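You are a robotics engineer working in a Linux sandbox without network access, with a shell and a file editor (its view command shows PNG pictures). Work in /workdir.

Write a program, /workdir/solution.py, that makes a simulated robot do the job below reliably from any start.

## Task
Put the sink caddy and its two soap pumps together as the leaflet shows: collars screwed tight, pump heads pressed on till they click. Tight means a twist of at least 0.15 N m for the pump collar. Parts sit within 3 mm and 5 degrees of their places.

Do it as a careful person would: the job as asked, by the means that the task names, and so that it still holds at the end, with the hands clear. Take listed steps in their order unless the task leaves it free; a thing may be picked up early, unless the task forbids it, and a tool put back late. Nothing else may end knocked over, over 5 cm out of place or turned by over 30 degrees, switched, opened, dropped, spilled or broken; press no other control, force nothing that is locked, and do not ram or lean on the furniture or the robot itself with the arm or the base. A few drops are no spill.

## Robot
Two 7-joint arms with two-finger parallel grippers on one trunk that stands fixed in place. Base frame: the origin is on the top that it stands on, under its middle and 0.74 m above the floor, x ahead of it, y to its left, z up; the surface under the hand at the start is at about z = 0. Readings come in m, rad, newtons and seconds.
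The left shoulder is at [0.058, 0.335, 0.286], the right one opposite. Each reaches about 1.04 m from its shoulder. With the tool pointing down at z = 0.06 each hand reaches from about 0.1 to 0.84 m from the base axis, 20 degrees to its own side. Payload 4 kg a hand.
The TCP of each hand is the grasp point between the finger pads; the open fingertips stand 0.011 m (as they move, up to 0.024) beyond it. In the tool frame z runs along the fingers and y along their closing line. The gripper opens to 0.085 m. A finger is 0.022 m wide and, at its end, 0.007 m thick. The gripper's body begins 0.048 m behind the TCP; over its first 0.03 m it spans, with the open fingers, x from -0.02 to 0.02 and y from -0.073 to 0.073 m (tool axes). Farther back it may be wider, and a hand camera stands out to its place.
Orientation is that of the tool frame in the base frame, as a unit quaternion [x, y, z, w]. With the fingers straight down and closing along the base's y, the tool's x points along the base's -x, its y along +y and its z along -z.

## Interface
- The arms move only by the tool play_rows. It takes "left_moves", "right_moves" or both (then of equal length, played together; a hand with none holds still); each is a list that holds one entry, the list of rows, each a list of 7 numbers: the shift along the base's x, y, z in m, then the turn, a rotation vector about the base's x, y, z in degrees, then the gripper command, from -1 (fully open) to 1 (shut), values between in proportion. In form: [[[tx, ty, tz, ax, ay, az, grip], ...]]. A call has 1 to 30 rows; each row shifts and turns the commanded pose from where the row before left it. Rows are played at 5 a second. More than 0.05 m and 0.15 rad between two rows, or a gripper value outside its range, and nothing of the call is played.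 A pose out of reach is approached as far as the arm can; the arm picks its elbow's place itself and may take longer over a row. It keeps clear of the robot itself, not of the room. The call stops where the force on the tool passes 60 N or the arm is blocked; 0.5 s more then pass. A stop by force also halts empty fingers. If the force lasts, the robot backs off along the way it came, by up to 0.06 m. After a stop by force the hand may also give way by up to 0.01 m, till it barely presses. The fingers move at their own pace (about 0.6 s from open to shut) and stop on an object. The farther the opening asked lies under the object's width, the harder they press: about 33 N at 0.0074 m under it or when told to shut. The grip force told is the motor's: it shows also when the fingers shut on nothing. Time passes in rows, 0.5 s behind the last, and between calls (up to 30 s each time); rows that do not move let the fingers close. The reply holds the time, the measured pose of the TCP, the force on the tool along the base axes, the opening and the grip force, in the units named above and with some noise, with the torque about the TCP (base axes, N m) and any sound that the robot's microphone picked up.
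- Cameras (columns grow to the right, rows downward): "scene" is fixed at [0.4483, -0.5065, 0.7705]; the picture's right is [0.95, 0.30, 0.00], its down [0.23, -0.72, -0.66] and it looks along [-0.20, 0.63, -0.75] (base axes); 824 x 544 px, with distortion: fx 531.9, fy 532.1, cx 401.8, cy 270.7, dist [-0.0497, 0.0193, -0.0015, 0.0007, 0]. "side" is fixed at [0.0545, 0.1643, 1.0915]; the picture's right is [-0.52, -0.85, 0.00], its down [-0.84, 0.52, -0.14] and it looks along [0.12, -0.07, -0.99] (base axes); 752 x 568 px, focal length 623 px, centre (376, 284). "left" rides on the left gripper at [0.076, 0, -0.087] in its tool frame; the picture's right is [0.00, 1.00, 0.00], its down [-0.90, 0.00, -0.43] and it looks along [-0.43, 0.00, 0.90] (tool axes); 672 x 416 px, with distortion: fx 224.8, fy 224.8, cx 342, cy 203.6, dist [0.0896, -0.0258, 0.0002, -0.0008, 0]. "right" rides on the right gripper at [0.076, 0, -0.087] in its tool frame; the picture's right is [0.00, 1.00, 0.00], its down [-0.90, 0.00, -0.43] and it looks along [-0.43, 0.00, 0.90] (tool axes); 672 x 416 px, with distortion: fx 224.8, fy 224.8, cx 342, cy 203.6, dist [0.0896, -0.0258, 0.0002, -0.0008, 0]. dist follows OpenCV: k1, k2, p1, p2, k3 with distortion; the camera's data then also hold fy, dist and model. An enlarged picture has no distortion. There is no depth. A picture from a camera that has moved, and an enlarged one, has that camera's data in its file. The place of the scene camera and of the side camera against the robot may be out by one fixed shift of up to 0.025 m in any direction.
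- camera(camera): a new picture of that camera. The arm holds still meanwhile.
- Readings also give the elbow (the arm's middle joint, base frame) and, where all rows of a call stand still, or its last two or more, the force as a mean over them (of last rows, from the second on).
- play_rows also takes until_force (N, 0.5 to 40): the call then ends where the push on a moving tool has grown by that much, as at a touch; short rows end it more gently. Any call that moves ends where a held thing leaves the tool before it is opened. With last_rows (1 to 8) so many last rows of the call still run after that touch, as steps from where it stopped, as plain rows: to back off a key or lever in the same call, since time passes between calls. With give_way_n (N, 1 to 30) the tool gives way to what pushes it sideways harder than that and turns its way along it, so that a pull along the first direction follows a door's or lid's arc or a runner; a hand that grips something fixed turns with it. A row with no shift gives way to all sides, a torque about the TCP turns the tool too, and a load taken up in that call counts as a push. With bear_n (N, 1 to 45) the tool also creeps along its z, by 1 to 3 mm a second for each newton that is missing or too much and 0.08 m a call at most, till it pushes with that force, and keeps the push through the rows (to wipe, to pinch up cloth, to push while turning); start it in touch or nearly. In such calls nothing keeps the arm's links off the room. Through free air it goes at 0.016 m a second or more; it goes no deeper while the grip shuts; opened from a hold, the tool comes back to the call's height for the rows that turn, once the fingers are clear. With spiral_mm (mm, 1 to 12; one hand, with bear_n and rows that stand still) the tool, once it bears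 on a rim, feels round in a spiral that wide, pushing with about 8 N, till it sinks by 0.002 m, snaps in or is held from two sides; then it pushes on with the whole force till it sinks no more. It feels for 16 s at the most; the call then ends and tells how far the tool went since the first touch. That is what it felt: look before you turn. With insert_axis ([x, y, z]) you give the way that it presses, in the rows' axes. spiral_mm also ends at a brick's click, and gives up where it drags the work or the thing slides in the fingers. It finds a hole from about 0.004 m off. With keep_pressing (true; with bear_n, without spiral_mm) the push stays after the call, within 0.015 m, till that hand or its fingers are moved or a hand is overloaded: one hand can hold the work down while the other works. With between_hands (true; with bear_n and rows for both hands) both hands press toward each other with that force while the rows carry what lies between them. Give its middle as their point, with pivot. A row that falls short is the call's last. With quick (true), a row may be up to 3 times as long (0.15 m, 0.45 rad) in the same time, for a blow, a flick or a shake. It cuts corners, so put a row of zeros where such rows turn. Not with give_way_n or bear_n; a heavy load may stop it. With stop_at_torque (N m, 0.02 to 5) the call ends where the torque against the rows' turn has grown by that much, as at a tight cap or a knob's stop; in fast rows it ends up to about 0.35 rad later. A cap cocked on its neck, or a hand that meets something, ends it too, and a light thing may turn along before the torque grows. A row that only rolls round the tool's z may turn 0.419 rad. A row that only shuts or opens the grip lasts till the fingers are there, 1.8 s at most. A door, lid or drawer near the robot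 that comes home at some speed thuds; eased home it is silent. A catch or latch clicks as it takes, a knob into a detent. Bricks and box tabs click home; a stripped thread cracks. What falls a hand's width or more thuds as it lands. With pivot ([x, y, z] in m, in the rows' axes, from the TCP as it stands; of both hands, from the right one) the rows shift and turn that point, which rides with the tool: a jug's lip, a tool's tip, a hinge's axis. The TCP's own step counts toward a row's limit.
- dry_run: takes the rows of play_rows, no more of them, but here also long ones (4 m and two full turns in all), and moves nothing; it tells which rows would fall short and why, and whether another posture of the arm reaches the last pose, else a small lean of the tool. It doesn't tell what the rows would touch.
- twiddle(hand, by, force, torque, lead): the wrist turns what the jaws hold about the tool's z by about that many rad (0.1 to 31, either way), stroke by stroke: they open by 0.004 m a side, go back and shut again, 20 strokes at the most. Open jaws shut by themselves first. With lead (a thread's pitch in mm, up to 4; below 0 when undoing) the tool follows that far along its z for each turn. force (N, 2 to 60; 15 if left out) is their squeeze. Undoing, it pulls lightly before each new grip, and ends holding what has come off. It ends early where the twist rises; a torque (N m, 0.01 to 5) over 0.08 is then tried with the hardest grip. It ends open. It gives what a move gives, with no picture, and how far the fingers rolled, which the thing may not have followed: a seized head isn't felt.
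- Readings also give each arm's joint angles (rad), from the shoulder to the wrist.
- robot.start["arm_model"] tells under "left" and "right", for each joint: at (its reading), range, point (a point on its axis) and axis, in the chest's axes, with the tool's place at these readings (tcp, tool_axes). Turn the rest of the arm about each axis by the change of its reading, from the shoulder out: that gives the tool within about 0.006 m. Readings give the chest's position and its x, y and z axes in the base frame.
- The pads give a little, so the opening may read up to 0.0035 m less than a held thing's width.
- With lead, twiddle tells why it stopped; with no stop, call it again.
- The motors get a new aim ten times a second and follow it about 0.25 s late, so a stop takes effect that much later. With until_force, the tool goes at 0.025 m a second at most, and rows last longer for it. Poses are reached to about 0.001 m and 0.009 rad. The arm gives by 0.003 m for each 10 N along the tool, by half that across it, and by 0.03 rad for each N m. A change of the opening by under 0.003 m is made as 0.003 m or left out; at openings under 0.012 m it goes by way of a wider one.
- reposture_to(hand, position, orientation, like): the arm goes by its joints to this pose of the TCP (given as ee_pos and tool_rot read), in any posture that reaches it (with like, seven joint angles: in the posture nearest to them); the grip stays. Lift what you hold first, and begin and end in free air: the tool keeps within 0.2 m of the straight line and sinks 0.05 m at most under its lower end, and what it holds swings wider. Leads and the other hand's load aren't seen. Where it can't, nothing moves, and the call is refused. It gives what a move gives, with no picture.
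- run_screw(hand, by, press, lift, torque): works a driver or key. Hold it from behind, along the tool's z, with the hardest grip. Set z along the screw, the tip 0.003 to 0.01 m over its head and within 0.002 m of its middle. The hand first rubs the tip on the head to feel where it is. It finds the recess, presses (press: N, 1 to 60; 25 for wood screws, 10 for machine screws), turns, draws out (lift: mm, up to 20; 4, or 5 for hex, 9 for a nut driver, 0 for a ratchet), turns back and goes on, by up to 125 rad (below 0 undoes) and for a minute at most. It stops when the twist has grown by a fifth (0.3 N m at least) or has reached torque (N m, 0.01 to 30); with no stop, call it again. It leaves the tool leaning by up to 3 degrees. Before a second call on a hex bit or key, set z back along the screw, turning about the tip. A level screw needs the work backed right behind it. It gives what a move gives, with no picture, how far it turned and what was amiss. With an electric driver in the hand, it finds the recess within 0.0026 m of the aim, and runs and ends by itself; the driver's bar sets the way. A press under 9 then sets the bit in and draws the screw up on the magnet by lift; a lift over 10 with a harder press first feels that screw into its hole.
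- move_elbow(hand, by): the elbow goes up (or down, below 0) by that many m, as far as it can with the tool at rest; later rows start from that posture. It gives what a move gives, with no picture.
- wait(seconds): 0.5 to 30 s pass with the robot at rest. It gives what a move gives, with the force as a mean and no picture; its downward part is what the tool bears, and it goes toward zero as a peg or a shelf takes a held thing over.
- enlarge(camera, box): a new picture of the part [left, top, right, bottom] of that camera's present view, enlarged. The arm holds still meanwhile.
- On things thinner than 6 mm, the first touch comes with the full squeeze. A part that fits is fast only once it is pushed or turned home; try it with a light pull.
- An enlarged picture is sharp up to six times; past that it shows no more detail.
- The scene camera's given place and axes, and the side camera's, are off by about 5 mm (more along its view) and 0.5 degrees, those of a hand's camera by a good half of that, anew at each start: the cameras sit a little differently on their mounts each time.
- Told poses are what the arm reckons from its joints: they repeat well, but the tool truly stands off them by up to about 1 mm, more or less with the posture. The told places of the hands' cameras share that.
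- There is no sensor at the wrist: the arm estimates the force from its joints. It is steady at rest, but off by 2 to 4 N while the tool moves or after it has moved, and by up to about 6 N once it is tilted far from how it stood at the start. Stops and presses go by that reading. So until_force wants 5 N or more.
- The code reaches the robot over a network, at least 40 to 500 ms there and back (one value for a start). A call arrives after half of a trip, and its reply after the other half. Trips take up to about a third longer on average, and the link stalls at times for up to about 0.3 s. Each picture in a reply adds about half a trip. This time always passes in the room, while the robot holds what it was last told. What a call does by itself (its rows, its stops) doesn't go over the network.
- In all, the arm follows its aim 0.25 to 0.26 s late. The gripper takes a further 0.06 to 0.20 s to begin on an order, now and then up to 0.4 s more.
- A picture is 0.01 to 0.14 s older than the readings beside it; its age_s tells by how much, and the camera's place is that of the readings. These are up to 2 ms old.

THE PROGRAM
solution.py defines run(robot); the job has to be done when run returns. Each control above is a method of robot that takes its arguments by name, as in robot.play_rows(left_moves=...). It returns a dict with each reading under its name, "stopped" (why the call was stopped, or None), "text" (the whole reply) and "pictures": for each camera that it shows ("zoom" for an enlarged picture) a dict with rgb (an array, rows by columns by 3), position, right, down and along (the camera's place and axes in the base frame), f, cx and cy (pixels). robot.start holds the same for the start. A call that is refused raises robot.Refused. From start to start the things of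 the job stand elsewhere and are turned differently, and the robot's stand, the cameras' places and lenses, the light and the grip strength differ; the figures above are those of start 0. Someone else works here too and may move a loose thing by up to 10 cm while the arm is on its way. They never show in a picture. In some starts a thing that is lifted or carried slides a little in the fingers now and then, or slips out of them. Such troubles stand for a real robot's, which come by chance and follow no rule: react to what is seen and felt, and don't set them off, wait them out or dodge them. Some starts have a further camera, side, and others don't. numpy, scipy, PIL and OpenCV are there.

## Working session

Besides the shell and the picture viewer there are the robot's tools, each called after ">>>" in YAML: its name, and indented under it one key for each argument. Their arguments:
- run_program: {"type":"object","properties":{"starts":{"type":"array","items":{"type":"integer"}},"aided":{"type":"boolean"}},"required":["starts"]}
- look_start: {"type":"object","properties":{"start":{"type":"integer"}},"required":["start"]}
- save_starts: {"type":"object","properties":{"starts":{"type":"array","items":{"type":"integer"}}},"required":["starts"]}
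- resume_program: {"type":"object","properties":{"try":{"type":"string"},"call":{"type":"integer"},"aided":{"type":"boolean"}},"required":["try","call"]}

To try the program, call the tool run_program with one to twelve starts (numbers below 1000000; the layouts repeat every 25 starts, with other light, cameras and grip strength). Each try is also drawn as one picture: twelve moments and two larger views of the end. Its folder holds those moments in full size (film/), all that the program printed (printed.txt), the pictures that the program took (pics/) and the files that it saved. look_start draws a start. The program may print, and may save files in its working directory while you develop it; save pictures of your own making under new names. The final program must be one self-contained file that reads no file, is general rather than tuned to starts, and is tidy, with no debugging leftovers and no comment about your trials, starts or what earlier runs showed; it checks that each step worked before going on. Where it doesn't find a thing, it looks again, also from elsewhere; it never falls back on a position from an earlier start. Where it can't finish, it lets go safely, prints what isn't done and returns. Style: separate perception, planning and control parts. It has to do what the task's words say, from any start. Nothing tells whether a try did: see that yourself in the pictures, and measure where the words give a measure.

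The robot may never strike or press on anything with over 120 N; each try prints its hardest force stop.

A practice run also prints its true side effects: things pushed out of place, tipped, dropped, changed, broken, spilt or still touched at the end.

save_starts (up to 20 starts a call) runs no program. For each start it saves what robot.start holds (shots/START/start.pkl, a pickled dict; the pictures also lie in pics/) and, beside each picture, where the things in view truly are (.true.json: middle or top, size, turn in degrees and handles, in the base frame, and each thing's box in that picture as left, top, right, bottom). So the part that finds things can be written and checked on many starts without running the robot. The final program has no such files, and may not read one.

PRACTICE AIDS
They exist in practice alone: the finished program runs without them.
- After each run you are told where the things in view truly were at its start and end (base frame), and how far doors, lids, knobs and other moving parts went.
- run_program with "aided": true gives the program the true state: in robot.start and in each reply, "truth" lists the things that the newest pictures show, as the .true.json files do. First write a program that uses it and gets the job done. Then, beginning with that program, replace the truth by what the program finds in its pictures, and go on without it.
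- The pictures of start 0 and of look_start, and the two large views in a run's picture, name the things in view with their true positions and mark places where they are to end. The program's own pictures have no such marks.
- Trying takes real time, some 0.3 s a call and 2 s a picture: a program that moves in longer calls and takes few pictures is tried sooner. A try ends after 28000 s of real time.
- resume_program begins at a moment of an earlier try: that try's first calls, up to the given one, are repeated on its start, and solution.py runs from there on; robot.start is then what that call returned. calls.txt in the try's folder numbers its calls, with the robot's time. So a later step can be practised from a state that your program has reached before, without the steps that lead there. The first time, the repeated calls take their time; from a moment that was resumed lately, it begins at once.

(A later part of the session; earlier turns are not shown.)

>>> run_program:
  starts: [50,51,52,53,54,55,56,57,58,59,60,61]
  aided: true

```text
start 50: the program ran to its end; ended at 1074 s after 762 calls; force stops 0; side effects: none; picture: runs/025_start50/film.png
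truly, at the start (base frame, m): sink caddy middle [0.3, 0.078, 0.018], turned -168.0 degrees; amber soap bottle middle [0.216, 0.221, 0.052], turned -105.0 degrees; pump barrel middle [0.224, -0.187, 0.072], turned 153.0 degrees; pump spring middle [0.14, 0.229, 0.013], turned -145.0 degrees; pump plunger middle [0.144, -0.147, 0.041], turned 153.0 degrees; green soap bottle middle [0.311, -0.231, 0.052], turned -24.0 degrees; pump barrel middle [0.185, -0.168, 0.072], turned 153.0 degrees; pump spring middle [0.415, -0.238, 0.013], turned 7.0 degrees; pump plunger middle [0.108, -0.129, 0.041], turned 153.0 degrees; brush cup middle [0.206, 0.382, 0.024], turned 62.0 degrees; pot brush middle [0.374, 0.276, 0.041], turned 76.0 degrees; pump collar middle [0.296, 0.287, 0.015], turned 55.0 degrees; pump head middle [0.368, 0.349, 0.012], turned -153.0 degrees; pump collar middle [0.098, 0.074, 0.015], turned -171.0 degrees; pump head middle [0.492, -0.011, 0.012], turned -60.0 degrees; thumb nut middle [0.385, 0.608, 0.008], turned 180.0 degrees
truly, at the end (base frame, m): sink caddy middle [0.301, 0.078, 0.018], turned -168.0 degrees; amber soap bottle middle [0.227, 0.062, 0.06], turned -78.0 degrees; pump barrel middle [0.375, 0.093, 0.072], turned 171.0 degrees; pump spring middle [0.14, 0.229, 0.013], turned -145.0 degrees; pump plunger middle [0.375, 0.093, 0.135], turned -171.0 degrees; green soap bottle middle [0.376, 0.092, 0.06], turned 12.0 degrees; pump barrel middle [0.184, -0.119, 0.015], turned -94.0 degrees; pump spring middle [0.375, 0.094, 0.095], turned -15.0 degrees; pump plunger middle [0.222, -0.006, 0.005], turned -136.0 degrees; brush cup middle [0.301, 0.078, 0.032], turned -46.0 degrees; pot brush middle [0.302, 0.077, 0.053], turned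 3.0 degrees; pump collar middle [0.381, -0.079, 0.015], turned -161.0 degrees; pump head middle [0.377, 0.358, 0.012], turned -142.0 degrees; pump collar middle [0.098, 0.074, 0.015], turned -171.0 degrees; pump head middle [0.492, -0.011, 0.012], turned -60.0 degrees; impeller middle [0.263, 0.69, 0.013], turned -180.0 degrees
Setback: the barrel slipped out of the left hand.
Setback: not found again: barrel.
FAILED barrel for the amber bottle
Setback: the spring slipped out of the left hand.
Setback: the plunger slipped out of the left hand.
Setback: the collar slipped out of the right hand.
Setback: the collar for the green bottle does not go in.
Setback: the left arm was stopped: it fell short of its aim.
Setback: the left arm was stopped: it fell short of its aim.
Setback: the left arm was stopped: it fell short of its aim.
FAILED collar for the green bottle
Setback: the brush slipped out of the right hand.
All steps are done.

start 51: the program ran to its end; ended at 968 s after 707 calls; force stops 0; side effects: none; picture: runs/025_start51/film.png
truly, at the start (base frame, m): sink caddy middle [0.315, -0.424, 0.018], turned 178.0 degrees; amber soap bottle middle [0.377, -0.204, 0.052], turned 5.0 degrees; pump barrel middle [0.29, -0.597, 0.072], turned 149.0 degrees; pump spring middle [0.224, -0.11, 0.013], turned 17.0 degrees; pump plunger middle [0.213, -0.551, 0.041], turned 149.0 degrees; green soap bottle middle [0.155, -0.843, 0.052], turned 154.0 degrees; pump barrel middle [0.252, -0.575, 0.072], turned 149.0 degrees; pump spring middle [0.433, -0.598, 0.013], turned 100.0 degrees; pump plunger middle [0.179, -0.53, 0.041], turned 149.0 degrees; brush cup middle [0.023, -0.223, 0.024], turned 119.0 degrees; pot brush middle [0.148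, -0.251, 0.041], turned 95.0 degrees; pump collar middle [0.306, -0.239, 0.015], turned -88.0 degrees; pump head middle [0.499, -0.453, 0.012], turned 133.0 degrees; pump collar middle [0.294, -0.681, 0.015], turned 76.0 degrees; pump head middle [0.206, -0.759, 0.012], turned -19.0 degrees; leaflet middle [0.551, -0.083, 0.133], turned -86.0 degrees
truly, at the end (base frame, m): sink caddy middle [0.313, -0.423, 0.018], turned 176.0 degrees; amber soap bottle middle [0.412, -0.126, 0.026], turned 19.0 degrees; pump barrel middle [0.237, -0.417, 0.072], turned 137.0 degrees; pump spring middle [0.237, -0.417, 0.095], turned -58.0 degrees; pump plunger middle [0.237, -0.418, 0.135], turned 117.0 degrees; green soap bottle middle [0.237, -0.417, 0.06], turned -93.0 degrees; pump barrel middle [0.252, -0.574, 0.072], turned 149.0 degrees; pump spring middle [0.446, -0.587, 0.006], turned 125.0 degrees; pump plunger middle [0.121, -0.493, 0.005], turned -109.0 degrees; brush cup middle [0.314, -0.423, 0.032], turned -26.0 degrees; pot brush middle [0.314, -0.423, 0.053], turned 34.0 degrees; pump collar middle [0.231, -0.138, 0.015], turned 19.0 degrees; pump head middle [0.499, -0.453, 0.012], turned 133.0 degrees; pump collar middle [0.237, -0.417, 0.123], turned 113.0 degrees; pump head middle [0.206, -0.759, 0.012], turned -19.0 degrees; fan grille middle [0.244, 0.802, 0.015], turned -75.0 degrees
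Setback: the amber bottle slipped out of the right hand.
Setback: no hand can get at the amber bottle.
FAILED amber bottle
Setback: the spring slipped out of the right hand.
Setback: the plunger slipped out of the right hand.
Setback: the plunger is not where it was.
Setback: the collar slipped out of the left hand.
Setback: the collar for the green bottle does not go in.
Setback: no hand can turn the collar for the green bottle.
Setback: no hand can turn the collar for the green bottle.
Setback: no hand can turn the collar for the green bottle.
FAILED collar for the green bottle
Setback: the brush slipped out of the left hand.
All steps are done.

start 52: the program ran to its end; ended at 1424 s after 855 calls; force stops 0; side effects: caddy barrel on the floor; picture: runs/025_start52/film.png
truly, at the start (base frame, m): sink caddy middle [0.364, -0.418, 0.018], turned 1.0 degrees; amber soap bottle middle [0.15, -0.45, 0.052], turned 160.0 degrees; pump barrel middle [0.348, -0.68, 0.072], turned -158.0 degrees; pump spring middle [0.375, -0.341, 0.013], turned 36.0 degrees; pump plunger middle [0.264, -0.713, 0.041], turned -158.0 degrees; green soap bottle middle [0.112, -0.569, 0.052], turned -135.0 degrees; pump barrel middle [0.307, -0.696, 0.072], turned -158.0 degrees; pump spring middle [0.216, -0.987, 0.013], turned -50.0 degrees; pump plunger middle [0.227, -0.728, 0.041], turned -158.0 degrees; brush cup middle [0.411, -0.188, 0.024], turned 47.0 degrees; pot brush middle [0.185, -0.355, 0.041], turned -145.0 degrees; pump collar middle [0.297, -0.515, 0.015], turned 21.0 degrees; pump head middle [0.235, -0.587, 0.012], turned 58.0 degrees; pump collar middle [0.437, -0.542, 0.015], turned 102.0 degrees; pump head middle [0.357, -0.574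, 0.012], turned -80.0 degrees; thumb nut middle [0.385, 0.046, 0.008], turned 180.0 degrees
truly, at the end (base frame, m): sink caddy middle [0.364, -0.418, 0.018], turned 1.0 degrees; amber soap bottle middle [0.288, -0.42, 0.06], turned -177.0 degrees; pump barrel middle [-0.162, -0.195, -0.732], turned 68.0 degrees; pump spring middle [0.46, -0.368, 0.006], turned 93.0 degrees; pump plunger middle [0.14, -0.441, 0.027], turned 153.0 degrees; green soap bottle middle [0.439, -0.415, 0.06], turned 92.0 degrees; pump barrel middle [0.439, -0.415, 0.072], turned -169.0 degrees; pump spring middle [0.284, -0.424, 0.026], turned -77.0 degrees; pump plunger middle [0.146, -0.693, 0.005], turned 48.0 degrees; brush cup middle [0.38, -0.201, 0.024], turned 38.0 degrees; pot brush middle [0.123, -0.231, 0.021], turned 169.0 degrees; pump collar middle [0.298, -0.515, 0.015], turned 21.0 degrees; pump head middle [0.124, -0.591, 0.012], turned 89.0 degrees; pump collar middle [0.288, -0.42, 0.114], turned 154.0 degrees; pump head middle [0.253, -0.213, 0.009], turned 169.0 degrees; drip stand middle [0.287, -0.704, 0.038], turned -68.0 degrees
Setback: the barrel slipped out of the right hand.
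Setback: the barrel slipped out of the right hand.
Setback: the spring slipped out of the right hand.
Setback: the spring slipped out of the right hand.
Setback: the cup slipped out of the left hand.
Setback: the cup slipped out of the left hand.
Setback: no hand can get at the spring for the green bottle.
FAILED spring for the green bottle
Setback: the plunger for the amber bottle is not in its seat.
Setback: the plunger for the amber bottle is not in its seat.
Setback: the plunger for the amber bottle is not in its seat.
Setback: the collar slipped out of the right hand.
Setback: the head slipped out of the right hand.
Setback: the plunger is not where it was.
Setback: the plunger is not where it was.
Setback: the barrel is not where it was.
Setback: the barrel is not where it was.
FAILED plunger for the amber bottle
CRASH, see log
Cannot go on: min() iterable argument is empty.
Not done: barrel for the amber bottle, cup, brush

start 53: the program ran to its end; ended at 1659 s after 1050 calls; force stops 0; side effects: none; picture: runs/025_start53/film.png
truly, at the start (base frame, m): sink caddy middle [0.178, 0.095, 0.018], turned -139.0 degrees; amber soap bottle middle [0.274, 0.028, 0.052], turned -159.0 degrees; pump barrel middle [0.102, -0.218, 0.072], turned 135.0 degrees; pump spring middle [0.297, 0.262, 0.013], turned 130.0 degrees; pump plunger middle [0.038, -0.155, 0.041], turned 135.0 degrees; green soap bottle middle [-0.141, 0.018, 0.052], turned 85.0 degrees; pump barrel middle [0.071, -0.187, 0.072], turned 135.0 degrees; pump spring middle [0.135, -0.124, 0.013], turned -89.0 degrees; pump plunger middle [0.01, -0.127, 0.041], turned 135.0 degrees; brush cup middle [0.171, 0.258, 0.024], turned 63.0 degrees; pot brush middle [0.515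, 0.256, 0.041], turned 94.0 degrees; pump collar middle [0.377, 0.221, 0.015], turned 112.0 degrees; pump head middle [0.286, -0.136, 0.012], turned -92.0 degrees; pump collar middle [0.054, 0.114, 0.015], turned 164.0 degrees; pump head middle [0.213, -0.045, 0.012], turned -155.0 degrees; leaflet middle [0.54, -0.003, 0.133], turned -143.0 degrees
truly, at the end (base frame, m): sink caddy middle [0.178, 0.095, 0.018], turned -139.0 degrees; amber soap bottle middle [0.121, 0.045, 0.06], turned 132.0 degrees; pump barrel middle [0.235, 0.145, 0.071], turned 177.0 degrees; pump spring middle [0.12, 0.047, 0.095], turned 138.0 degrees; pump plunger middle [0.236, 0.146, 0.135], turned 30.0 degrees; green soap bottle middle [0.236, 0.146, 0.06], turned 132.0 degrees; pump barrel middle [0.12, 0.046, 0.072], turned 50.0 degrees; pump spring middle [0.236, 0.146, 0.095], turned -94.0 degrees; pump plunger middle [0.12, 0.045, 0.135], turned 134.0 degrees; brush cup middle [0.179, 0.096, 0.032], turned -130.0 degrees; pot brush middle [0.179, 0.095, 0.053], turned 85.0 degrees; pump collar middle [0.236, 0.146, 0.114], turned -89.0 degrees; pump head middle [0.286, -0.136, 0.012], turned -92.0 degrees; pump collar middle [0.12, 0.045, 0.149], turned 167.0 degrees; pump head middle [0.245, 0.135, 0.161], turned 42.0 degrees
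Setback: the barrel slipped out of the left hand.
Setback: the head slipped out of the left hand.
Setback: the spring slipped out of the right hand.
Setback: the collar slipped out of the right hand.
Setback: the collar slipped out of the right hand.
Setback: not found again: collar.
FAILED collar for the amber bottle
Setback: the head slipped out of the right hand.
Setback: the head is not where it was.
Setback: the cup slipped out of the right hand.
All steps are done.

start 54: the program ran to its end; ended at 1709 s after 1158 calls; force stops 0; side effects: none; picture: runs/025_start54/film.png
truly, at the start (base frame, m): sink caddy middle [0.31, 0.284, 0.018], turned -74.0 degrees; amber soap bottle middle [0.381, 0.105, 0.052], turned -119.0 degrees; pump barrel middle [0.233, -0.125, 0.072], turned 152.0 degrees; pump spring middle [0.253, 0.479, 0.013], turned 77.0 degrees; pump plunger middle [0.153, -0.083, 0.041], turned 152.0 degrees; green soap bottle middle [0.283, -0.28, 0.052], turned 38.0 degrees; pump barrel middle [0.194, -0.105, 0.072], turned 152.0 degrees; pump spring middle [0.255, 0.002, 0.013], turned -25.0 degrees; pump plunger middle [0.118, -0.064, 0.041], turned 152.0 degrees; brush cup middle [0.16, 0.285, 0.024], turned -126.0 degrees; pot brush middle [0.387, 0.576, 0.041], turned 57.0 degrees; pump collar middle [0.086, 0.238, 0.015], turned -93.0 degrees; pump head middle [0.161, 0.113, 0.012], turned -72.0 degrees; pump collar middle [0.247, 0.077, 0.015], turned 16.0 degrees; pump head middle [0.441, -0.095, 0.012], turned 130.0 degrees; thumb nut middle [0.385, 0.646, 0.008], turned 180.0 degrees
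truly, at the end (base frame, m): sink caddy middle [0.311, 0.282, 0.018], turned -75.0 degrees; amber soap bottle middle [0.332, 0.209, 0.06], turned -165.0 degrees; pump barrel middle [0.233, -0.125, 0.072], turned 152.0 degrees; pump spring middle [0.333, 0.21, 0.121], turned 75.0 degrees; pump plunger middle [0.153, -0.083, 0.041], turned 152.0 degrees; green soap bottle middle [0.411, 0.431, 0.052], turned 90.0 degrees; pump barrel middle [0.333, 0.21, 0.072], turned -164.0 degrees; pump spring middle [0.334, 0.21, 0.095], turned -13.0 degrees; pump plunger middle [0.41, 0.07, 0.027], turned 160.0 degrees; brush cup middle [0.311, 0.283, 0.032], turned 9.0 degrees; pot brush middle [0.311, 0.283, 0.053], turned -109.0 degrees; pump collar middle [0.086, 0.238, 0.015], turned -93.0 degrees; pump head middle [0.161, 0.113, 0.012], turned -72.0 degrees; pump collar middle [0.247, 0.077, 0.015], turned 16.0 degrees; pump head middle [0.441, -0.095, 0.012], turned 130.0 degrees; impeller middle [0.264, 0.79, 0.013], turned 180.0 degrees
Setback: the amber bottle slipped out of the right hand.
Setback: the green bottle slipped out of the left hand.
Setback: the green bottle slipped out of the left hand.
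Setback: the green bottle does not go in.
Setback: the green bottle does not go in.
Setback: the green bottle is not where it was.
FAILED green bottle
Setback: the spring slipped out of the right hand.
Setback: the plunger for the amber bottle does not go in.
Setback: the plunger for the amber bottle does not go in.
Setback: the plunger for the amber bottle does not go in.
Setback: the plunger for the amber bottle does not go in.
Setback: the plunger for the amber bottle does not go in.
FAILED plunger for the amber bottle
Setback: the cup slipped out of the right hand.
All steps are done.

start 55: the program ran to its end; ended at 1799 s after 1134 calls; force stops 0; side effects: none; picture: runs/025_start55/film.png
truly, at the start (base frame, m): sink caddy middle [0.316, 0.165, 0.018], turned -127.0 degrees; amber soap bottle middle [0.208, -0.031, 0.052], turned 114.0 degrees; pump barrel middle [0.158, -0.162, 0.072], turned 134.0 degrees; pump spring middle [0.522, 0.351, 0.013], turned -12.0 degrees; pump plunger middle [0.095, -0.097, 0.041], turned 134.0 degrees; green soap bottle middle [0.001, 0.112, 0.052], turned 110.0 degrees; pump barrel middle [0.127, -0.13, 0.072], turned 134.0 degrees; pump spring middle [-0.085, 0.128, 0.013], turned -31.0 degrees; pump plunger middle [0.067, -0.069, 0.041], turned 134.0 degrees; brush cup middle [0.607, 0.276, 0.024], turned -174.0 degrees; pot brush middle [0.239, 0.443, 0.041], turned -83.0 degrees; pump collar middle [0.113, 0.226, 0.015], turned -45.0 degrees; pump head middle [0.206, 0.193, 0.012], turned -21.0 degrees; pump collar middle [0.03, -0.175, 0.015], turned 169.0 degrees; pump head middle [-0.259, 0.007, 0.012], turned -80.0 degrees; grease filter middle [0.552, 0.46, 0.009], turned 135.0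 degrees
truly, at the end (base frame, m): sink caddy middle [0.316, 0.165, 0.018], turned -128.0 degrees; amber soap bottle middle [0.362, 0.226, 0.06], turned 141.0 degrees; pump barrel middle [0.269, 0.106, 0.071], turned 103.0 degrees; pump spring middle [0.363, 0.226, 0.095], turned 1.0 degrees; pump plunger middle [0.269, 0.106, 0.135], turned -165.0 degrees; green soap bottle middle [0.269, 0.105, 0.06], turned -128.0 degrees; pump barrel middle [0.363, 0.226, 0.071], turned 28.0 degrees; pump plunger middle [0.362, 0.226, 0.135], turned 135.0 degrees; brush cup middle [0.315, 0.166, 0.032], turned 170.0 degrees; pot brush middle [0.19, 0.238, 0.032], turned -92.0 degrees; pump collar middle [0.269, 0.105, 0.114], turned -82.0 degrees; pump head middle [0.193, 0.223, 0.012], turned 96.0 degrees; pump collar middle [0.362, 0.226, 0.114], turned 131.0 degrees; pump head middle [0.258, 0.114, 0.163], turned -128.0 degrees
truly, parts that move: window handle turns from 0 (shut) to 90 (open) degrees: 0 at the start, 0 to 0 on the way, 0 at the end
Setback: the green bottle slipped out of the right hand.
Setback: the barrel slipped out of the left hand.
Setback: the plunger slipped out of the left hand.
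Setback: the collar slipped out of the right hand.
Setback: the fingers met something beside the head.
Setback: the head slipped out of the right hand.
Setback: the head is not where it was.
Setback: the head for the amber bottle does not go in.
Setback: the head is not where it was.
FAILED head for the amber bottle
Setback: the brush slipped out of the left hand.
Setback: the brush is not where it was.
Setback: not found again: brush.
FAILED brush
All steps are done.

start 56: the program ran to its end; ended at 1277 s after 756 calls; force stops 0; side effects: none; picture: runs/025_start56/film.png
truly, at the start (base frame, m): sink caddy middle [0.332, -0.539, 0.018], turned -175.0 degrees; amber soap bottle middle [0.021, -0.55, 0.052], turned 22.0 degrees; pump barrel middle [0.328, -0.671, 0.072], turned -176.0 degrees; pump spring middle [0.422, -0.329, 0.013], turned -76.0 degrees; pump plunger middle [0.238, -0.677, 0.041], turned -176.0 degrees; green soap bottle middle [0.43, -0.732, 0.052], turned 80.0 degrees; pump barrel middle [0.284, -0.674, 0.072], turned -176.0 degrees; pump spring middle [0.47, -0.89, 0.013], turned 145.0 degrees; pump plunger middle [0.199, -0.68, 0.041], turned -176.0 degrees; brush cup middle [0.315, -0.358, 0.024], turned -85.0 degrees; pot brush middle [0.194, -0.308, 0.041], turned -174.0 degrees; pump collar middle [0.399, -0.437, 0.015], turned 110.0 degrees; pump head middle [0.207, -0.429, 0.012], turned 177.0 degrees; pump collar middle [0.031, -0.421, 0.015], turned 54.0 degrees; pump head middle [0.249, -0.79, 0.012], turned 170.0 degrees; leaflet middle [0.57, -0.298, 0.133], turned -90.0 degrees
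truly, at the end (base frame, m): sink caddy middle [0.332, -0.539, 0.018], turned -175.0 degrees; amber soap bottle middle [0.257, -0.545, 0.06], turned 5.0 degrees; pump barrel middle [0.257, -0.545, 0.071], turned -174.0 degrees; pump spring middle [0.407, -0.533, 0.095], turned 7.0 degrees; pump plunger middle [0.408, -0.532, 0.135], turned -164.0 degrees; green soap bottle middle [0.408, -0.532, 0.06], turned 96.0 degrees; pump barrel middle [0.408, -0.532, 0.071], turned -173.0 degrees; pump spring middle [0.257, -0.544, 0.095], turned -8.0 degrees; pump plunger middle [0.257, -0.545, 0.135], turned 179.0 degrees; brush cup middle [0.332, -0.538, 0.032], turned -59.0 degrees; pot brush middle [0.332, -0.54, 0.053], turned -124.0 degrees; pump collar middle [0.408, -0.532, 0.114], turned 26.0 degrees; pump head middle [0.275, -0.599, 0.023], turned -77.0 degrees; pump collar middle [0.257, -0.545, 0.114], turned 20.0 degrees; pump head middle [0.259, -0.559, 0.161], turned 6.0 degrees; drip stand middle [0.266, -0.676, 0.038], turned -86.0 degrees
Setback: the barrel slipped out of the right hand.
Setback: the plunger slipped out of the right hand.
Setback: the collar slipped out of the right hand.
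Setback: the head slipped out of the right hand.
Setback: no hand can get at the head for the green bottle.
FAILED head for the green bottle
Setback: the cup slipped out of the right hand.
Setback: the brush slipped out of the left hand.
All steps are done.

start 57: the program ran to its end; ended at 757 s after 579 calls; force stops 0; side effects: caddy barrel on the floor; caddy spring on the floor; caddy plunger on the floor; picture: runs/025_start57/film.png
truly, at the start (base frame, m): sink caddy middle [0.214, -0.307, 0.018], turned -108.0 degrees; amber soap bottle middle [0.337, -0.374, 0.052], turned 165.0 degrees; pump barrel middle [0.297, -0.525, 0.072], turned 161.0 degrees; pump spring middle [0.157, -0.097, 0.013], turned 133.0 degrees; pump plunger middle [0.211, -0.496, 0.041], turned 161.0 degrees; green soap bottle middle [0.379, -0.711, 0.052], turned 77.0 degrees; pump barrel middle [0.255, -0.511, 0.072], turned 161.0 degrees; pump spring middle [0.036, -0.794, 0.013], turned 108.0 degrees; pump plunger middle [0.173, -0.483, 0.041], turned 161.0 degrees; brush cup middle [0.361, 0.029, 0.024], turned -99.0 degrees; pot brush middle [0.39, -0.214, 0.041], turned 39.0 degrees; pump collar middle [0.237, 0.009, 0.015], turned 151.0 degrees; pump head middle [0.266, -0.627, 0.012], turned -164.0 degrees; pump collar middle [0.366, -0.488, 0.015], turned 98.0 degrees; pump head middle [0.038, -0.439, 0.012], turned 169.0 degrees; leaflet middle [0.568, -0.14, 0.133], turned -93.0 degrees
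truly, at the end (base frame, m): sink caddy middle [0.061, -0.63, 0.018], turned 180.0 degrees; amber soap bottle middle [-0.015, -0.629, 0.06], turned 90.0 degrees; pump barrel middle [-0.606, -1.124, -0.732], turned 6.0 degrees; pump spring middle [-0.014, -0.629, 0.026], turned -59.0 degrees; pump plunger middle [0.211, -0.496, 0.041], turned 161.0 degrees; green soap bottle middle [0.137, -0.63, 0.06], turned 90.0 degrees; pump barrel middle [0.137, -0.63, 0.072], turned 160.0 degrees; pump spring middle [0.013, -1.196, -0.734], turned -135.0 degrees; pump plunger middle [-0.135, -0.763, -0.735], turned -81.0 degrees; brush cup middle [0.061, -0.63, 0.032], turned -118.0 degrees; pot brush middle [0.062, -0.629, 0.053], turned 39.0 degrees; pump collar middle [0.237, 0.009, 0.015], turned 151.0 degrees; pump head middle [0.266, -0.627, 0.012], turned -164.0 degrees; pump collar middle [0.366, -0.488, 0.015], turned 98.0 degrees; pump head middle [0.038, -0.439, 0.012], turned 169.0 degrees; fan housing middle [0.24, 0.668, 0.042], turned -90.0 degrees
Setback: the barrel slipped out of the right hand.
Setback: the spring slipped out of the right hand.
Setback: no hand can get at the spring for the green bottle.
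FAILED spring for the green bottle
Setback: the plunger slipped out of the right hand.
Setback: the plunger for the amber bottle is not in its seat.
Setback: not found again: plunger.
FAILED plunger for the amber bottle
All steps are done.

start 58: the program ran to its end; ended at 1252 s after 719 calls; force stops 0; side effects: none; picture: runs/025_start58/film.png
truly, at the start (base frame, m): sink caddy middle [0.157, -0.015, 0.018], turned 92.0 degrees; amber soap bottle middle [0.291, -0.244, 0.052], turned -121.0 degrees; pump barrel middle [0.274, -0.47, 0.072], turned 170.0 degrees; pump spring middle [0.176, -0.188, 0.013], turned -165.0 degrees; pump plunger middle [0.185, -0.454, 0.041], turned 170.0 degrees; green soap bottle middle [0.393, -0.616, 0.052], turned 112.0 degrees; pump barrel middle [0.231, -0.462, 0.072], turned 170.0 degrees; pump spring middle [0.148, -0.541, 0.013], turned -74.0 degrees; pump plunger middle [0.146, -0.448, 0.041], turned 170.0 degrees; brush cup middle [0.298, 0.039, 0.024], turned -107.0 degrees; pot brush middle [0.382, -0.174, 0.041], turned -138.0 degrees; pump collar middle [0.371, -0.324, 0.015], turned -137.0 degrees; pump head middle [0.469, -0.38, 0.012], turned 147.0 degrees; pump collar middle [0.277, -0.144, 0.015], turned -87.0 degrees; pump head middle [0.505, -0.485, 0.012], turned 25.0 degrees; leaflet middle [0.553, 0.048, 0.133], turned -92.0 degrees
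truly, at the end (base frame, m): sink caddy middle [0.157, -0.015, 0.018], turned 92.0 degrees; amber soap bottle middle [0.155, 0.061, 0.06], turned -178.0 degrees; pump barrel middle [0.155, 0.061, 0.071], turned -173.0 degrees; pump spring middle [0.156, 0.06, 0.095], turned -152.0 degrees; pump plunger middle [0.159, -0.091, 0.135], turned -162.0 degrees; green soap bottle middle [0.158, -0.091, 0.06], turned -87.0 degrees; pump barrel middle [0.159, -0.091, 0.071], turned -146.0 degrees; pump plunger middle [0.155, 0.061, 0.135], turned 174.0 degrees; brush cup middle [0.158, -0.015, 0.032], turned 64.0 degrees; pot brush middle [0.157, -0.014, 0.053], turned -136.0 degrees; pump collar middle [0.155, 0.061, 0.114], turned -143.0 degrees; pump head middle [0.068, -0.022, 0.012], turned -131.0 degrees; pump collar middle [0.158, -0.091, 0.114], turned -87.0 degrees; pump head middle [0.141, 0.061, 0.161], turned -88.0 degrees; fan housing middle [0.29, 0.718, 0.042], turned -90.0 degrees; fan grille middle [0.294, 0.952, 0.015], turned -75.0 degrees
Setback: the barrel slipped out of the right hand.
Setback: the barrel slipped out of the right hand.
Setback: the plunger slipped out of the right hand.
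Setback: the collar slipped out of the left hand.
Setback: the head slipped out of the right hand.
Setback: the head slipped out of the right hand.
Setback: no hand can get at the head for the green bottle.
FAILED head for the green bottle
All steps are done.

start 59: the program ran to its end; ended at 1678 s after 962 calls; force stops 0; side effects: none; picture: runs/025_start59/film.png
truly, at the start (base frame, m): sink caddy middle [0.137, -0.087, 0.018], turned 107.0 degrees; amber soap bottle middle [0.266, -0.321, 0.052], turned 94.0 degrees; pump barrel middle [0.26, -0.45, 0.072], turned 168.0 degrees; pump spring middle [0.292, -0.141, 0.013], turned -178.0 degrees; pump plunger middle [0.171, -0.432, 0.041], turned 168.0 degrees; green soap bottle middle [0.153, -0.652, 0.052], turned 136.0 degrees; pump barrel middle [0.216, -0.441, 0.072], turned 168.0 degrees; pump spring middle [0.392, -0.436, 0.013], turned 59.0 degrees; pump plunger middle [0.132, -0.423, 0.041], turned 168.0 degrees; brush cup middle [0.094, 0.147, 0.024], turned -55.0 degrees; pot brush middle [0.268, 0.013, 0.041], turned 6.0 degrees; pump collar middle [0.349, 0.047, 0.015], turned -85.0 degrees; pump head middle [0.436, -0.2, 0.012], turned 83.0 degrees; pump collar middle [0.416, -0.557, 0.015], turned 17.0 degrees; pump head middle [0.441, -0.283, 0.012], turned 150.0 degrees; leaflet middle [0.541, 0.05, 0.133], turned -95.0 degrees
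truly, at the end (base frame, m): sink caddy middle [0.137, -0.087, 0.018], turned 107.0 degrees; amber soap bottle middle [0.115, -0.015, 0.06], turned 17.0 degrees; pump barrel middle [0.115, -0.016, 0.071], turned -132.0 degrees; pump spring middle [0.115, -0.016, 0.095], turned -165.0 degrees; pump plunger middle [0.159, -0.16, 0.135], turned -140.0 degrees; green soap bottle middle [0.16, -0.16, 0.06], turned -162.0 degrees; pump barrel middle [0.159, -0.159, 0.071], turned 125.0 degrees; pump spring middle [0.159, -0.16, 0.095], turned 116.0 degrees; pump plunger middle [0.115, -0.016, 0.135], turned -142.0 degrees; brush cup middle [0.137, -0.086, 0.032], turned -46.0 degrees; pot brush middle [0.137, -0.087, 0.053], turned 177.0 degrees; pump collar middle [0.115, -0.015, 0.114], turned -96.0 degrees; pump head middle [0.101, -0.02, 0.161], turned -72.0 degrees; pump collar middle [0.16, -0.16, 0.114], turned 13.0 degrees; pump head middle [0.146, -0.164, 0.161], turned -73.0 degrees; fan housing middle [0.24, 0.768, 0.042], turned -90.0 degrees
truly, parts that move: window handle turns from 0 (shut) to 90 (open) degrees: 0 at the start, 0 to 0 on the way, 0 at the end
Setback: the barrel slipped out of the right hand.
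Setback: the barrel slipped out of the left hand.
Setback: the plunger slipped out of the right hand.
Setback: the collar slipped out of the right hand.
Setback: the head slipped out of the right hand.
Setback: the brush slipped out of the left hand.
All steps are done.

start 60: the program ran to its end; ended at 1694 s after 998 calls; force stops 0; side effects: none; picture: runs/025_start60/film.png
truly, at the start (base frame, m): sink caddy middle [0.247, -0.522, 0.018], turned 104.0 degrees; amber soap bottle middle [0.409, -0.609, 0.052], turned -161.0 degrees; pump barrel middle [0.348, -0.77, 0.072], turned 180.0 degrees; pump spring middle [0.234, -0.305, 0.013], turned 12.0 degrees; pump plunger middle [0.258, -0.77, 0.041], turned 180.0 degrees; green soap bottle middle [0.054, -0.655, 0.052], turned -159.0 degrees; pump barrel middle [0.304, -0.77, 0.072], turned 180.0 degrees; pump spring middle [0.151, -0.854, 0.013], turned 112.0 degrees; pump plunger middle [0.218, -0.77, 0.041], turned 180.0 degrees; brush cup middle [0.356, -0.338, 0.024], turned 151.0 degrees; pot brush middle [0.169, -0.261, 0.041], turned 158.0 degrees; pump collar middle [0.128, -0.413, 0.015], turned 130.0 degrees; pump head middle [0.5, -0.71, 0.012], turned -175.0 degrees; pump collar middle [0.399, -0.87, 0.015], turned 110.0 degrees; pump head middle [0.186, -0.938, 0.012], turned 3.0 degrees; thumb nut middle [0.385, -0.054, 0.008], turned 180.0 degrees
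truly, at the end (base frame, m): sink caddy middle [0.247, -0.522, 0.018], turned 104.0 degrees; amber soap bottle middle [0.266, -0.596, 0.06], turned -165.0 degrees; pump barrel middle [0.229, -0.448, 0.071], turned 153.0 degrees; pump spring middle [0.265, -0.596, 0.095], turned 21.0 degrees; pump plunger middle [0.228, -0.448, 0.135], turned -45.0 degrees; green soap bottle middle [0.228, -0.448, 0.06], turned -164.0 degrees; pump barrel middle [0.266, -0.596, 0.071], turned -173.0 degrees; pump spring middle [0.229, -0.448, 0.095], turned 116.0 degrees; pump plunger middle [0.266, -0.596, 0.135], turned -170.0 degrees; brush cup middle [0.247, -0.522, 0.032], turned -63.0 degrees; pot brush middle [0.248, -0.522, 0.053], turned -138.0 degrees; pump collar middle [0.266, -0.596, 0.114], turned 82.0 degrees; pump head middle [0.28, -0.593, 0.161], turned 104.0 degrees; pump collar middle [0.228, -0.448, 0.114], turned -89.0 degrees; pump head middle [0.18, -0.465, 0.024], turned 105.0 degrees; drip stand middle [0.282, -0.77, 0.038], turned -90.0 degrees
Setback: the barrel slipped out of the right hand.
Setback: the spring slipped out of the right hand.
Setback: the collar slipped out of the right hand.
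Setback: the collar slipped out of the right hand.
Setback: the head slipped out of the right hand.
Setback: not found again: head.
FAILED head for the green bottle
Setback: the brush slipped out of the right hand.
All steps are done.

start 61: the program ran to its end; ended at 1156 s after 863 calls; force stops 0; side effects: caddy collar on the floor; picture: runs/025_start61/film.png
truly, at the start (base frame, m): sink caddy middle [0.226, 0.199, 0.018], turned -30.0 degrees; amber soap bottle middle [0.402, 0.183, 0.052], turned 163.0 degrees; pump barrel middle [0.261, 0.047, 0.072], turned -147.0 degrees; pump spring middle [0.309, 0.514, 0.013], turned -88.0 degrees; pump plunger middle [0.186, -0.003, 0.041], turned -147.0 degrees; green soap bottle middle [0.443, 0.052, 0.052], turned -56.0 degrees; pump barrel middle [0.224, 0.023, 0.072], turned -147.0 degrees; pump spring middle [0.037, -0.064, 0.013], turned 49.0 degrees; pump plunger middle [0.152, -0.025, 0.041], turned -147.0 degrees; brush cup middle [0.205, 0.347, 0.024], turned -72.0 degrees; pot brush middle [0.112, 0.417, 0.041], turned 8.0 degrees; pump collar middle [0.284, 0.426, 0.015], turned 9.0 degrees; pump head middle [0.254, 0.49, 0.012], turned -71.0 degrees; pump collar middle [0.238, -0.148, 0.015], turned -73.0 degrees; pump head middle [0.274, -0.307, 0.012], turned -94.0 degrees; leaflet middle [0.572, 0.379, 0.133], turned -91.0 degrees
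truly, at the end (base frame, m): sink caddy middle [0.419, -0.07, 0.018], turned 0.0 degrees; amber soap bottle middle [0.343, -0.071, 0.06], turned -180.0 degrees; pump barrel middle [0.343, -0.071, 0.071], turned -151.0 degrees; pump spring middle [0.343, -0.07, 0.095], turned -96.0 degrees; pump plunger middle [0.343, -0.072, 0.135], turned -160.0 degrees; green soap bottle middle [0.498, -0.071, 0.061], turned -90.0 degrees; pump barrel middle [0.499, -0.071, 0.073], turned -150.0 degrees; pump spring middle [0.037, -0.064, 0.013], turned 49.0 degrees; pump plunger middle [0.184, -0.072, 0.012], turned -144.0 degrees; brush cup middle [0.42, -0.071, 0.032], turned -42.0 degrees; pot brush middle [0.431, -0.079, 0.07], turned -114.0 degrees; pump collar middle [0.343, -0.071, 0.114], turned -31.0 degrees; pump head middle [0.343, -0.085, 0.161], turned 0.0 degrees; pump collar middle [0.332, -0.797, -0.723], turned 143.0 degrees; pump head middle [0.418, -0.153, 0.012], turned -46.0 degrees; impeller middle [0.214, 0.84, 0.013], turned 180.0 degrees
truly, parts that move: window handle turns from 0 (shut) to 90 (open) degrees: 0 at the start, 0 to 0 on the way, 0 at the end
Setback: the barrel slipped out of the right hand.
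Setback: the spring is not where it was.
Setback: no hand can get at the spring for the green bottle.
FAILED spring for the green bottle
Setback: the plunger slipped out of the left hand.
Setback: the collar slipped out of the left hand.
Setback: the collar slipped out of the left hand.
Setback: the collar slipped out of the left hand.
Setback: the head slipped out of the left hand.
Setback: the brush slipped out of the left hand.
Setback: not found again: brush.
FAILED brush
All steps are done.
```

```bash
cd /workdir && cat lg.sh && for s in 50 51 52 53 54 55 56 57 58 59 60 61; do echo "=== $s"; grep -E "DROP|TRUTH|FAILED|PRINT" runs/025_start$s/log.txt | cut -c1-150 | awk '{$1=$1};1' | grep -v "slipped out" | head -60; done > tmp/drops.txt; wc tmp/drops.txt; head -70 tmp/drops.txt
```

```text
#!/bin/bash
# lg.sh RUN [from call] [to call] : compact log
f=$(ls -d runs/$1*)/log.txt
awk -v a=${2:-0} -v b=${3:-99999} '($3+0>=a && $3+0<=b) && $3 ~ /^[0-9]+$/' $f | cut -c12- | sed -e 's/  */ /g' -e 's/stopped: stopped in row [0-9]* ([a-z]* hand): /STOP /' -e 's/the force on the tool changed by as much as was asked[^{]*/touch /' | cut -c1-${W:-150}
  212  2309 11610 tmp/drops.txt
=== 50
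390 40 163 232 DROP barrel [ 0.2142 -0.1121 0.1518]
395 40 166 235 TRUTH pump barrel [ 0.205 -0.131 0.05 ] 147
612 75 268 370 PRINT Setback: not found again: barrel.
612 75 268 370 FAILED barrel for the amber bottle
700 79 318 446 DROP spring [ 0.4172 -0.2404 0.0594]
705 79 321 449 TRUTH pump spring [ 0.413 -0.238 0.013] 0
787 84 372 519 DROP plunger [ 0.2211 -0.0771 0.1541]
793 84 375 522 TRUTH pump plunger [ 0.222 -0.006 0.005] 93
913 90 431 608 DROP collar [0.3424 0.208 0.1781]
920 90 434 611 TRUTH pump collar [0.098 0.074 0.015] 0
1168 102 554 751 PRINT Setback: the collar for the green bottle does not go in.
1234 106 588 806 PRINT Setback: the left arm was stopped: it fell short of its aim.
1281 107 608 829 PRINT Setback: the left arm was stopped: it fell short of its aim.
1324 109 628 852 PRINT Setback: the left arm was stopped: it fell short of its aim.
1324 109 628 852 FAILED collar for the green bottle
1437 112 691 952 DROP brush [0.3757 0.2768 0.1092]
1442 112 694 954 TRUTH pot brush [0.313 0.321 0.021] 91
1590 119 757 1073 PRINT All steps are done.
=== 51
226 32 90 104 DROP amber bottle [ 0.3763 -0.2007 0.1352]
233 32 93 106 TRUTH amber soap bottle [ 0.412 -0.126 0.026] 90
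312 40 132 165 PRINT Setback: no hand can get at the amber bottle.
312 40 132 165 FAILED amber bottle
490 47 218 305 DROP spring [ 0.4346 -0.5974 0.06 ]
495 47 221 308 TRUTH pump spring [ 0.446 -0.587 0.006] 90
667 60 317 438 DROP plunger [ 0.1809 -0.5342 0.1351]
673 60 320 441 TRUTH pump plunger [ 0.121 -0.493 0.005] 93
694 63 335 458 PRINT Setback: the plunger is not where it was.
816 69 390 545 DROP collar [ 0.3767 -0.3199 0.0877]
823 69 393 548 TRUTH pump collar [ 0.294 -0.681 0.015] 0
1093 81 520 689 PRINT Setback: the collar for the green bottle does not go in.
1163 85 562 745 PRINT Setback: no hand can turn the collar for the green bottle.
1163 85 562 745 PRINT Setback: no hand can turn the collar for the green bottle.
1163 85 562 745 PRINT Setback: no hand can turn the collar for the green bottle.
1163 85 562 745 FAILED collar for the green bottle
1264 89 617 829 DROP brush [ 0.1557 -0.2595 0.1106]
1270 89 620 832 TRUTH pot brush [ 0.189 -0.31 0.021] 91
1431 102 704 968 PRINT All steps are done.
=== 52
322 32 125 186 DROP barrel [ 0.3322 -0.4232 0.1721]
330 32 128 189 TRUTH pump barrel [ 0.307 -0.696 0.072] 0
470 38 203 300 DROP spring [ 0.2209 -0.9859 0.085 ]
478 38 206 303 TRUTH pump spring [ 0.257 -0.973 0.013] 180
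573 42 255 384 DROP spring [ 0.4134 -0.374 0.1573]
580 42 258 387 TRUTH pump spring [ 0.284 -0.424 0.026] 180
734 57 336 523 PRINT Setback: no hand can get at the spring for the green bottle.
734 57 336 523 FAILED spring for the green bottle
807 61 374 583 PRINT Setback: the plunger for the amber bottle is not in its seat.
901 66 414 640 PRINT Setback: the plunger for the amber bottle is not in its seat.
1006 71 457 708 PRINT Setback: the plunger for the amber bottle is not in its seat.
1117 78 517 805 DROP collar [ 0.4404 -0.5417 0.061 ]
1123 78 520 808 TRUTH pump collar [ 0.438 -0.542 0.015] 0
1410 88 626 1031 DROP head [ 0.2892 -0.4152 0.2203]
1415 88 629 1034 TRUTH pump head [ 0.253 -0.213 0.009] 83
1544 123 679 1117 PRINT Setback: the plunger is not where it was.
1565 126 688 1129 PRINT Setback: the plunger is not where it was.
1882 145 827 1374 PRINT Setback: the barrel is not where it was.
1911 150 839 1396 PRINT Setback: the barrel is not where it was.
1911 150 839 1396 FAILED plunger for the amber bottle
DROP["step"] = step; return old(self, step)
1925 150 848 1412 PRINT Cannot go on: min() iterable argument is empty.
1932 150 851 1423 PRINT Not done: barrel for the amber bottle, cup, brush
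=== 53
462 46 209 274 DROP barrel [ 0.1924 -0.13 0.1344]
474 46 212 276 TRUTH pump barrel [0.12 0.046 0.072] 0
870 69 384 590 DROP spring [0.2993 0.2567 0.1092]
877 69 387 593 TRUTH pump spring [-0.07 -0.231 0.013] 0
1207 85 568 865 DROP collar [0.1404 0.0114 0.2197]
1213 85 571 868 TRUTH pump collar [0.12 0.045 0.149] 33
```

```bash
cd /workdir && cat src/75_job.py
```

```text
# ======================================================================================
# The job
# ======================================================================================

class Stuck(Trouble):
    """All means of finding or taking a part have been tried once."""


class Job:
    """Works through the leaflet, checks each step, and sets right what goes wrong on the way."""

    PATIENCE = 15

    def __init__(self, robot):
        self.robot = robot
        self.arms = [Arm(robot, side) for side in ("left", "right")]
        self.world = World([arm.kinematics.shoulder for arm in self.arms], Room(), kit())
        self.planner = Planner(self.world, self.arms)
        self.eyes = Eyes(robot, self.arms, self.world)
        self.inspector = Inspector(self.eyes, self.world)
        self.hands = Handling(self.world, self.planner, self.eyes, self.inspector)
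        self.survey = Survey(self.world, self.planner, self.eyes)
        self.caddy, = self.world.of_shape(CADDY)
        self.steps, self.site = leaflet(self.caddy), None

    @property
    def holder(self):
        return next((arm for arm in self.arms if arm.held), None)

    @property
    def lost(self):
        """The parts whose place is unknown and does not follow from that of a carrier."""
        held = [arm.held for arm in self.arms]
        return [part for part in self.world.parts if not part.known and not part.carrier and part not in held]

    # ---- looking ----

    def look(self, arm, fallen):
        """Looks for the lost parts from where a hand is."""
        if not arm.held and (arm.squeeze == -1 or np.isfinite(self.planner.strain(arm, [arm.pose], WIDEST_OPENING)[0])):
            arm.set_opening(WIDEST_OPENING)
            if arm not in self.eyes.calibrated:
                self.eyes.calibrate(arm)
        scan = self.eyes.scan(arm)
        self.survey.note(scan.picture)
        for part in self.lost:
            for seat, carrier in self.seats_near(part):
                if not part.known:
                    self.inspector.look_into(arm, scan, part, seat, carrier)
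        self.inspector.look_for(arm, scan, self.lost, fallen)

    def seats_near(self, part):
        """The empty seats, each with its carrier, that are near to where a lost part last was."""
        stand, = self.world.of_shape(STAND)
        seats = [(stand.pose @ seat, stand) for shape, seat in STAND_SEATS if shape is part.shape]
        seats += [(step.seat if step.shape is COLLAR else step.home, step.carrier) for step in self.steps
                  if step.shape is part.shape is not SPRING and all(lower.part for lower in step.below)]
        taken = [other.pose.p for other in self.world.of_shape(part.shape) if other.known]
        return [(seat, carrier) for seat, carrier in seats
                if carrier.known and math.dist(seat.p[:2], part.pose.p[:2]) < 0.06 and self.world.room.field is not None
                and all(math.dist(seat.p[:2], p[:2]) > 0.01 for p in taken)]

    def look_from_elsewhere(self, interest, wanted, fallen, least=5.0):
        """Takes the best new view that an arm can get to; tells whether there was one."""
        for arm, pose in itertools.islice(self.survey.best_views(interest, wanted, least), 6):
            with contextlib.suppress(OutOfReach):
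                self.hands.travel(arm, pose)
                self.look(arm, fallen)
                return True
        return False

    def explore(self):
        """Finds the parts and maps what else stands around them."""
        for arm in self.arms:
            self.look(arm, fallen=False)
        for wanted in (2, 4):
            self.inspector.begin_anew()
            while self.lost and self.look_from_elsewhere(1.0, wanted, fallen=wanted > 2, least=10 / wanted):
                pass
        if self.lost:
            raise Trouble("not found: " + ", ".join(part.shape.name for part in self.lost))
        while self.look_from_elsewhere(ramp(self.survey.distance_from(self.world.parts), 0.28, 0.14), 2, False, least=12):
            pass
        self.world.room.carve(self.world.placed)

    def search(self):
        """Looks for lost parts, first around where they last were and then all over the table."""
        self.survey.begin_anew()
        self.inspector.begin_anew()
        self.look(self.planner.working or self.arms[0], fallen=True)
        for reach, wanted, views in ((0.12, 3, 4), (0.35, 2, 5), (2.0, 2, 8)):
            self.inspector.begin_anew()
            for _ in range(views):
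                interest = self.lost and np.exp(-(self.survey.distance_from(self.lost) / reach) ** 2)
                if not self.lost or not self.look_from_elsewhere(interest, wanted, fallen=True, least=1.0):
                    break
        self.world.room.carve(self.world.placed)
        for spring, step in itertools.product(self.lost, self.steps):
            if spring.shape is step.shape is SPRING and not step.part and math.dist(step.seat.p[:2], spring.pose.p[:2]) < 0.02:
                spring.carrier = step.carrier
                self.world.move(spring, step.home)
        if self.lost:
            self.inspector.phantoms.clear()
            raise Stuck("not found again: " + ", ".join(part.shape.name for part in self.lost))

    # ---- the steps ----

    def place_caddy(self):
        """Chooses the caddy's front, moves it if the arms cannot work well where it stands, and makes room."""
        self.put_aside()
        for arm in self.arms:
            self.planner.parking(arm)
        site = Site(self.planner)
        cost, pose = site.as_it_stands()
        for _ in range(3 * (cost > site.GOOD + 2)):
            pick, berth = site.elsewhere(cost - 1)
            if pick:
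                self.hands.take(self.caddy, pick)
                self.hands.set_down(pick.arm, [berth])
                cost, pose = site.as_it_stands()
            if pick or np.isfinite(cost) or not self.clear_around(self.caddy):
                break
        self.world.move(self.caddy, pose)
        for move in site.clearances():
            self.shift(*move)
        self.site = pose

    def shift(self, part, pick, stop):
        """Takes a part and puts it down elsewhere on the table."""
        self.hands.take(part, pick)
        self.hands.set_down(pick.arm, itertools.chain([stop], self.planner.resting_places(part, stop.pose.p)))

    def clear_around(self, part):
        """Moves a neighbour out of the hands' way to a part; tells whether there was one to move."""
        move = self.planner.clearing(part)
        if move:
            self.shift(*move)
        return bool(move)

    def push_clear(self, part):
        """Pushes a part on the table to where the hands have room; tells whether there was a way to."""
        shove = None if part.carrier else self.planner.shove(part)
        if shove:
            self.hands.push(part, *shove)
            self.search()
        return bool(shove)

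    def spares(self, step):
        """The parts that may serve for a step; one that is stuck in the step's seat has to be the one."""
        fitted = [other.part for other in self.steps]
        parts = [part for part in self.world.of_shape(step.shape) if part not in fitted]
        return [part for part in parts if part.carrier is step.carrier] or parts

    def fetch(self, step):
        """Takes a part for the step into a hand that can fit it, by way of the table if need be."""
        parts = self.spares(step)
        for _ in range(8):
            part, (pick, _) = min(((part, self.planner.best_pick(part, step.berth)) for part in parts), key=lambda x: x[1][1])
            if pick:
                return self.hands.take(part, pick)
            detours = ((part, *self.planner.detour(part, step.berth, self.planner.picks(part))) for part in parts)
            move = next((move for move in detours if move[1]), None)
            if move:
                self.shift(*move)
            elif not any(remedy(part) for remedy in (self.clear_around, self.push_clear) for part in parts):
                break
        self.inspector.give_up(parts[0])
        raise Stuck(f"no hand can get at the {step.name}")

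    def put_aside(self):
        arm = self.holder
        if arm:
            self.hands.set_down(arm, self.planner.resting_places(arm.held, arm.pose.p))

    def perform(self, step):
        """Fits a step's part, unless it has dropped into its seat, and finishes it."""
        if self.holder and self.holder.held.shape is not step.shape:
            self.put_aside()
        step.part = step.part or next((part for part in self.spares(step) if part.carrier and step.holds(part)), None)
        if not step.part:
            if not self.holder:
                self.fetch(step)
            try:
                self.hands.fit(self.holder, step)
            except Blocked:
                self.hands.withdraw()
                self.put_aside()
                raise
            self.hands.confirm(step)
        if step.shape is COLLAR:
            self.hands.screw(step)
            self.hands.confirm(step)
        if step.shape is HEAD and not step.is_home:
            self.hands.straighten(step)
            self.hands.confirm(step)
        if not step.is_home:
            raise Trouble(f"the {step.name} is not right home")
        step.done = True

    def next_step(self):
        """Does the first step that is not done, which may be one whose part has left its seat again."""
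        for step in self.steps:
            if step.part and not step.part.carrier:
                step.part, step.done = None, False
        if len(self.world.family(self.caddy)) == 1 and not (self.site and math.dist(self.site.p, self.caddy.pose.p) < 0.01
                                                            and self.site.R[:, 0] @ self.caddy.pose.R[:, 0] > 0.99):
            self.place_caddy()
        self.perform(next(step for step in self.steps if not step.done))

    def persist(self, action):
        """Repeats an action until it has worked, looking first for whatever has gone astray."""
        patience = self.PATIENCE
        while patience > 0:
            try:
                self.hands.withdraw()
                if self.lost:
                    self.search()
                return action()
            except (Trouble, self.robot.Refused) as trouble:
                print(f"Setback: {trouble}.")
                patience -= 5 if isinstance(trouble, Stuck) else 1
                if isinstance(trouble, Slipped):
                    self.arms[0].rest(2)
        raise Trouble("too many setbacks")

    def carry_out(self):
        self.explore()
        for _ in range(2 * len(self.steps)):
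            if not all(step.done for step in self.steps):
                self.persist(self.next_step)

    def stand_clear(self):
        """Puts down whatever is still held and takes both hands away."""
        for action in (self.hands.withdraw, self.put_aside, self.hands.withdraw,
                       *(functools.partial(self.hands.park, arm) for arm in self.arms)):
            with contextlib.suppress(Trouble, self.robot.Refused):
                action()


def run(robot):
    job = Job(robot)
    try:
        job.carry_out()
    except Exception as trouble:
        print(f"Cannot go on: {trouble}.")
    job.stand_clear()
    undone = [step.name for step in job.steps if not step.done]
    print("Not done: " + ", ".join(undone) if undone else "All steps are done.")
```

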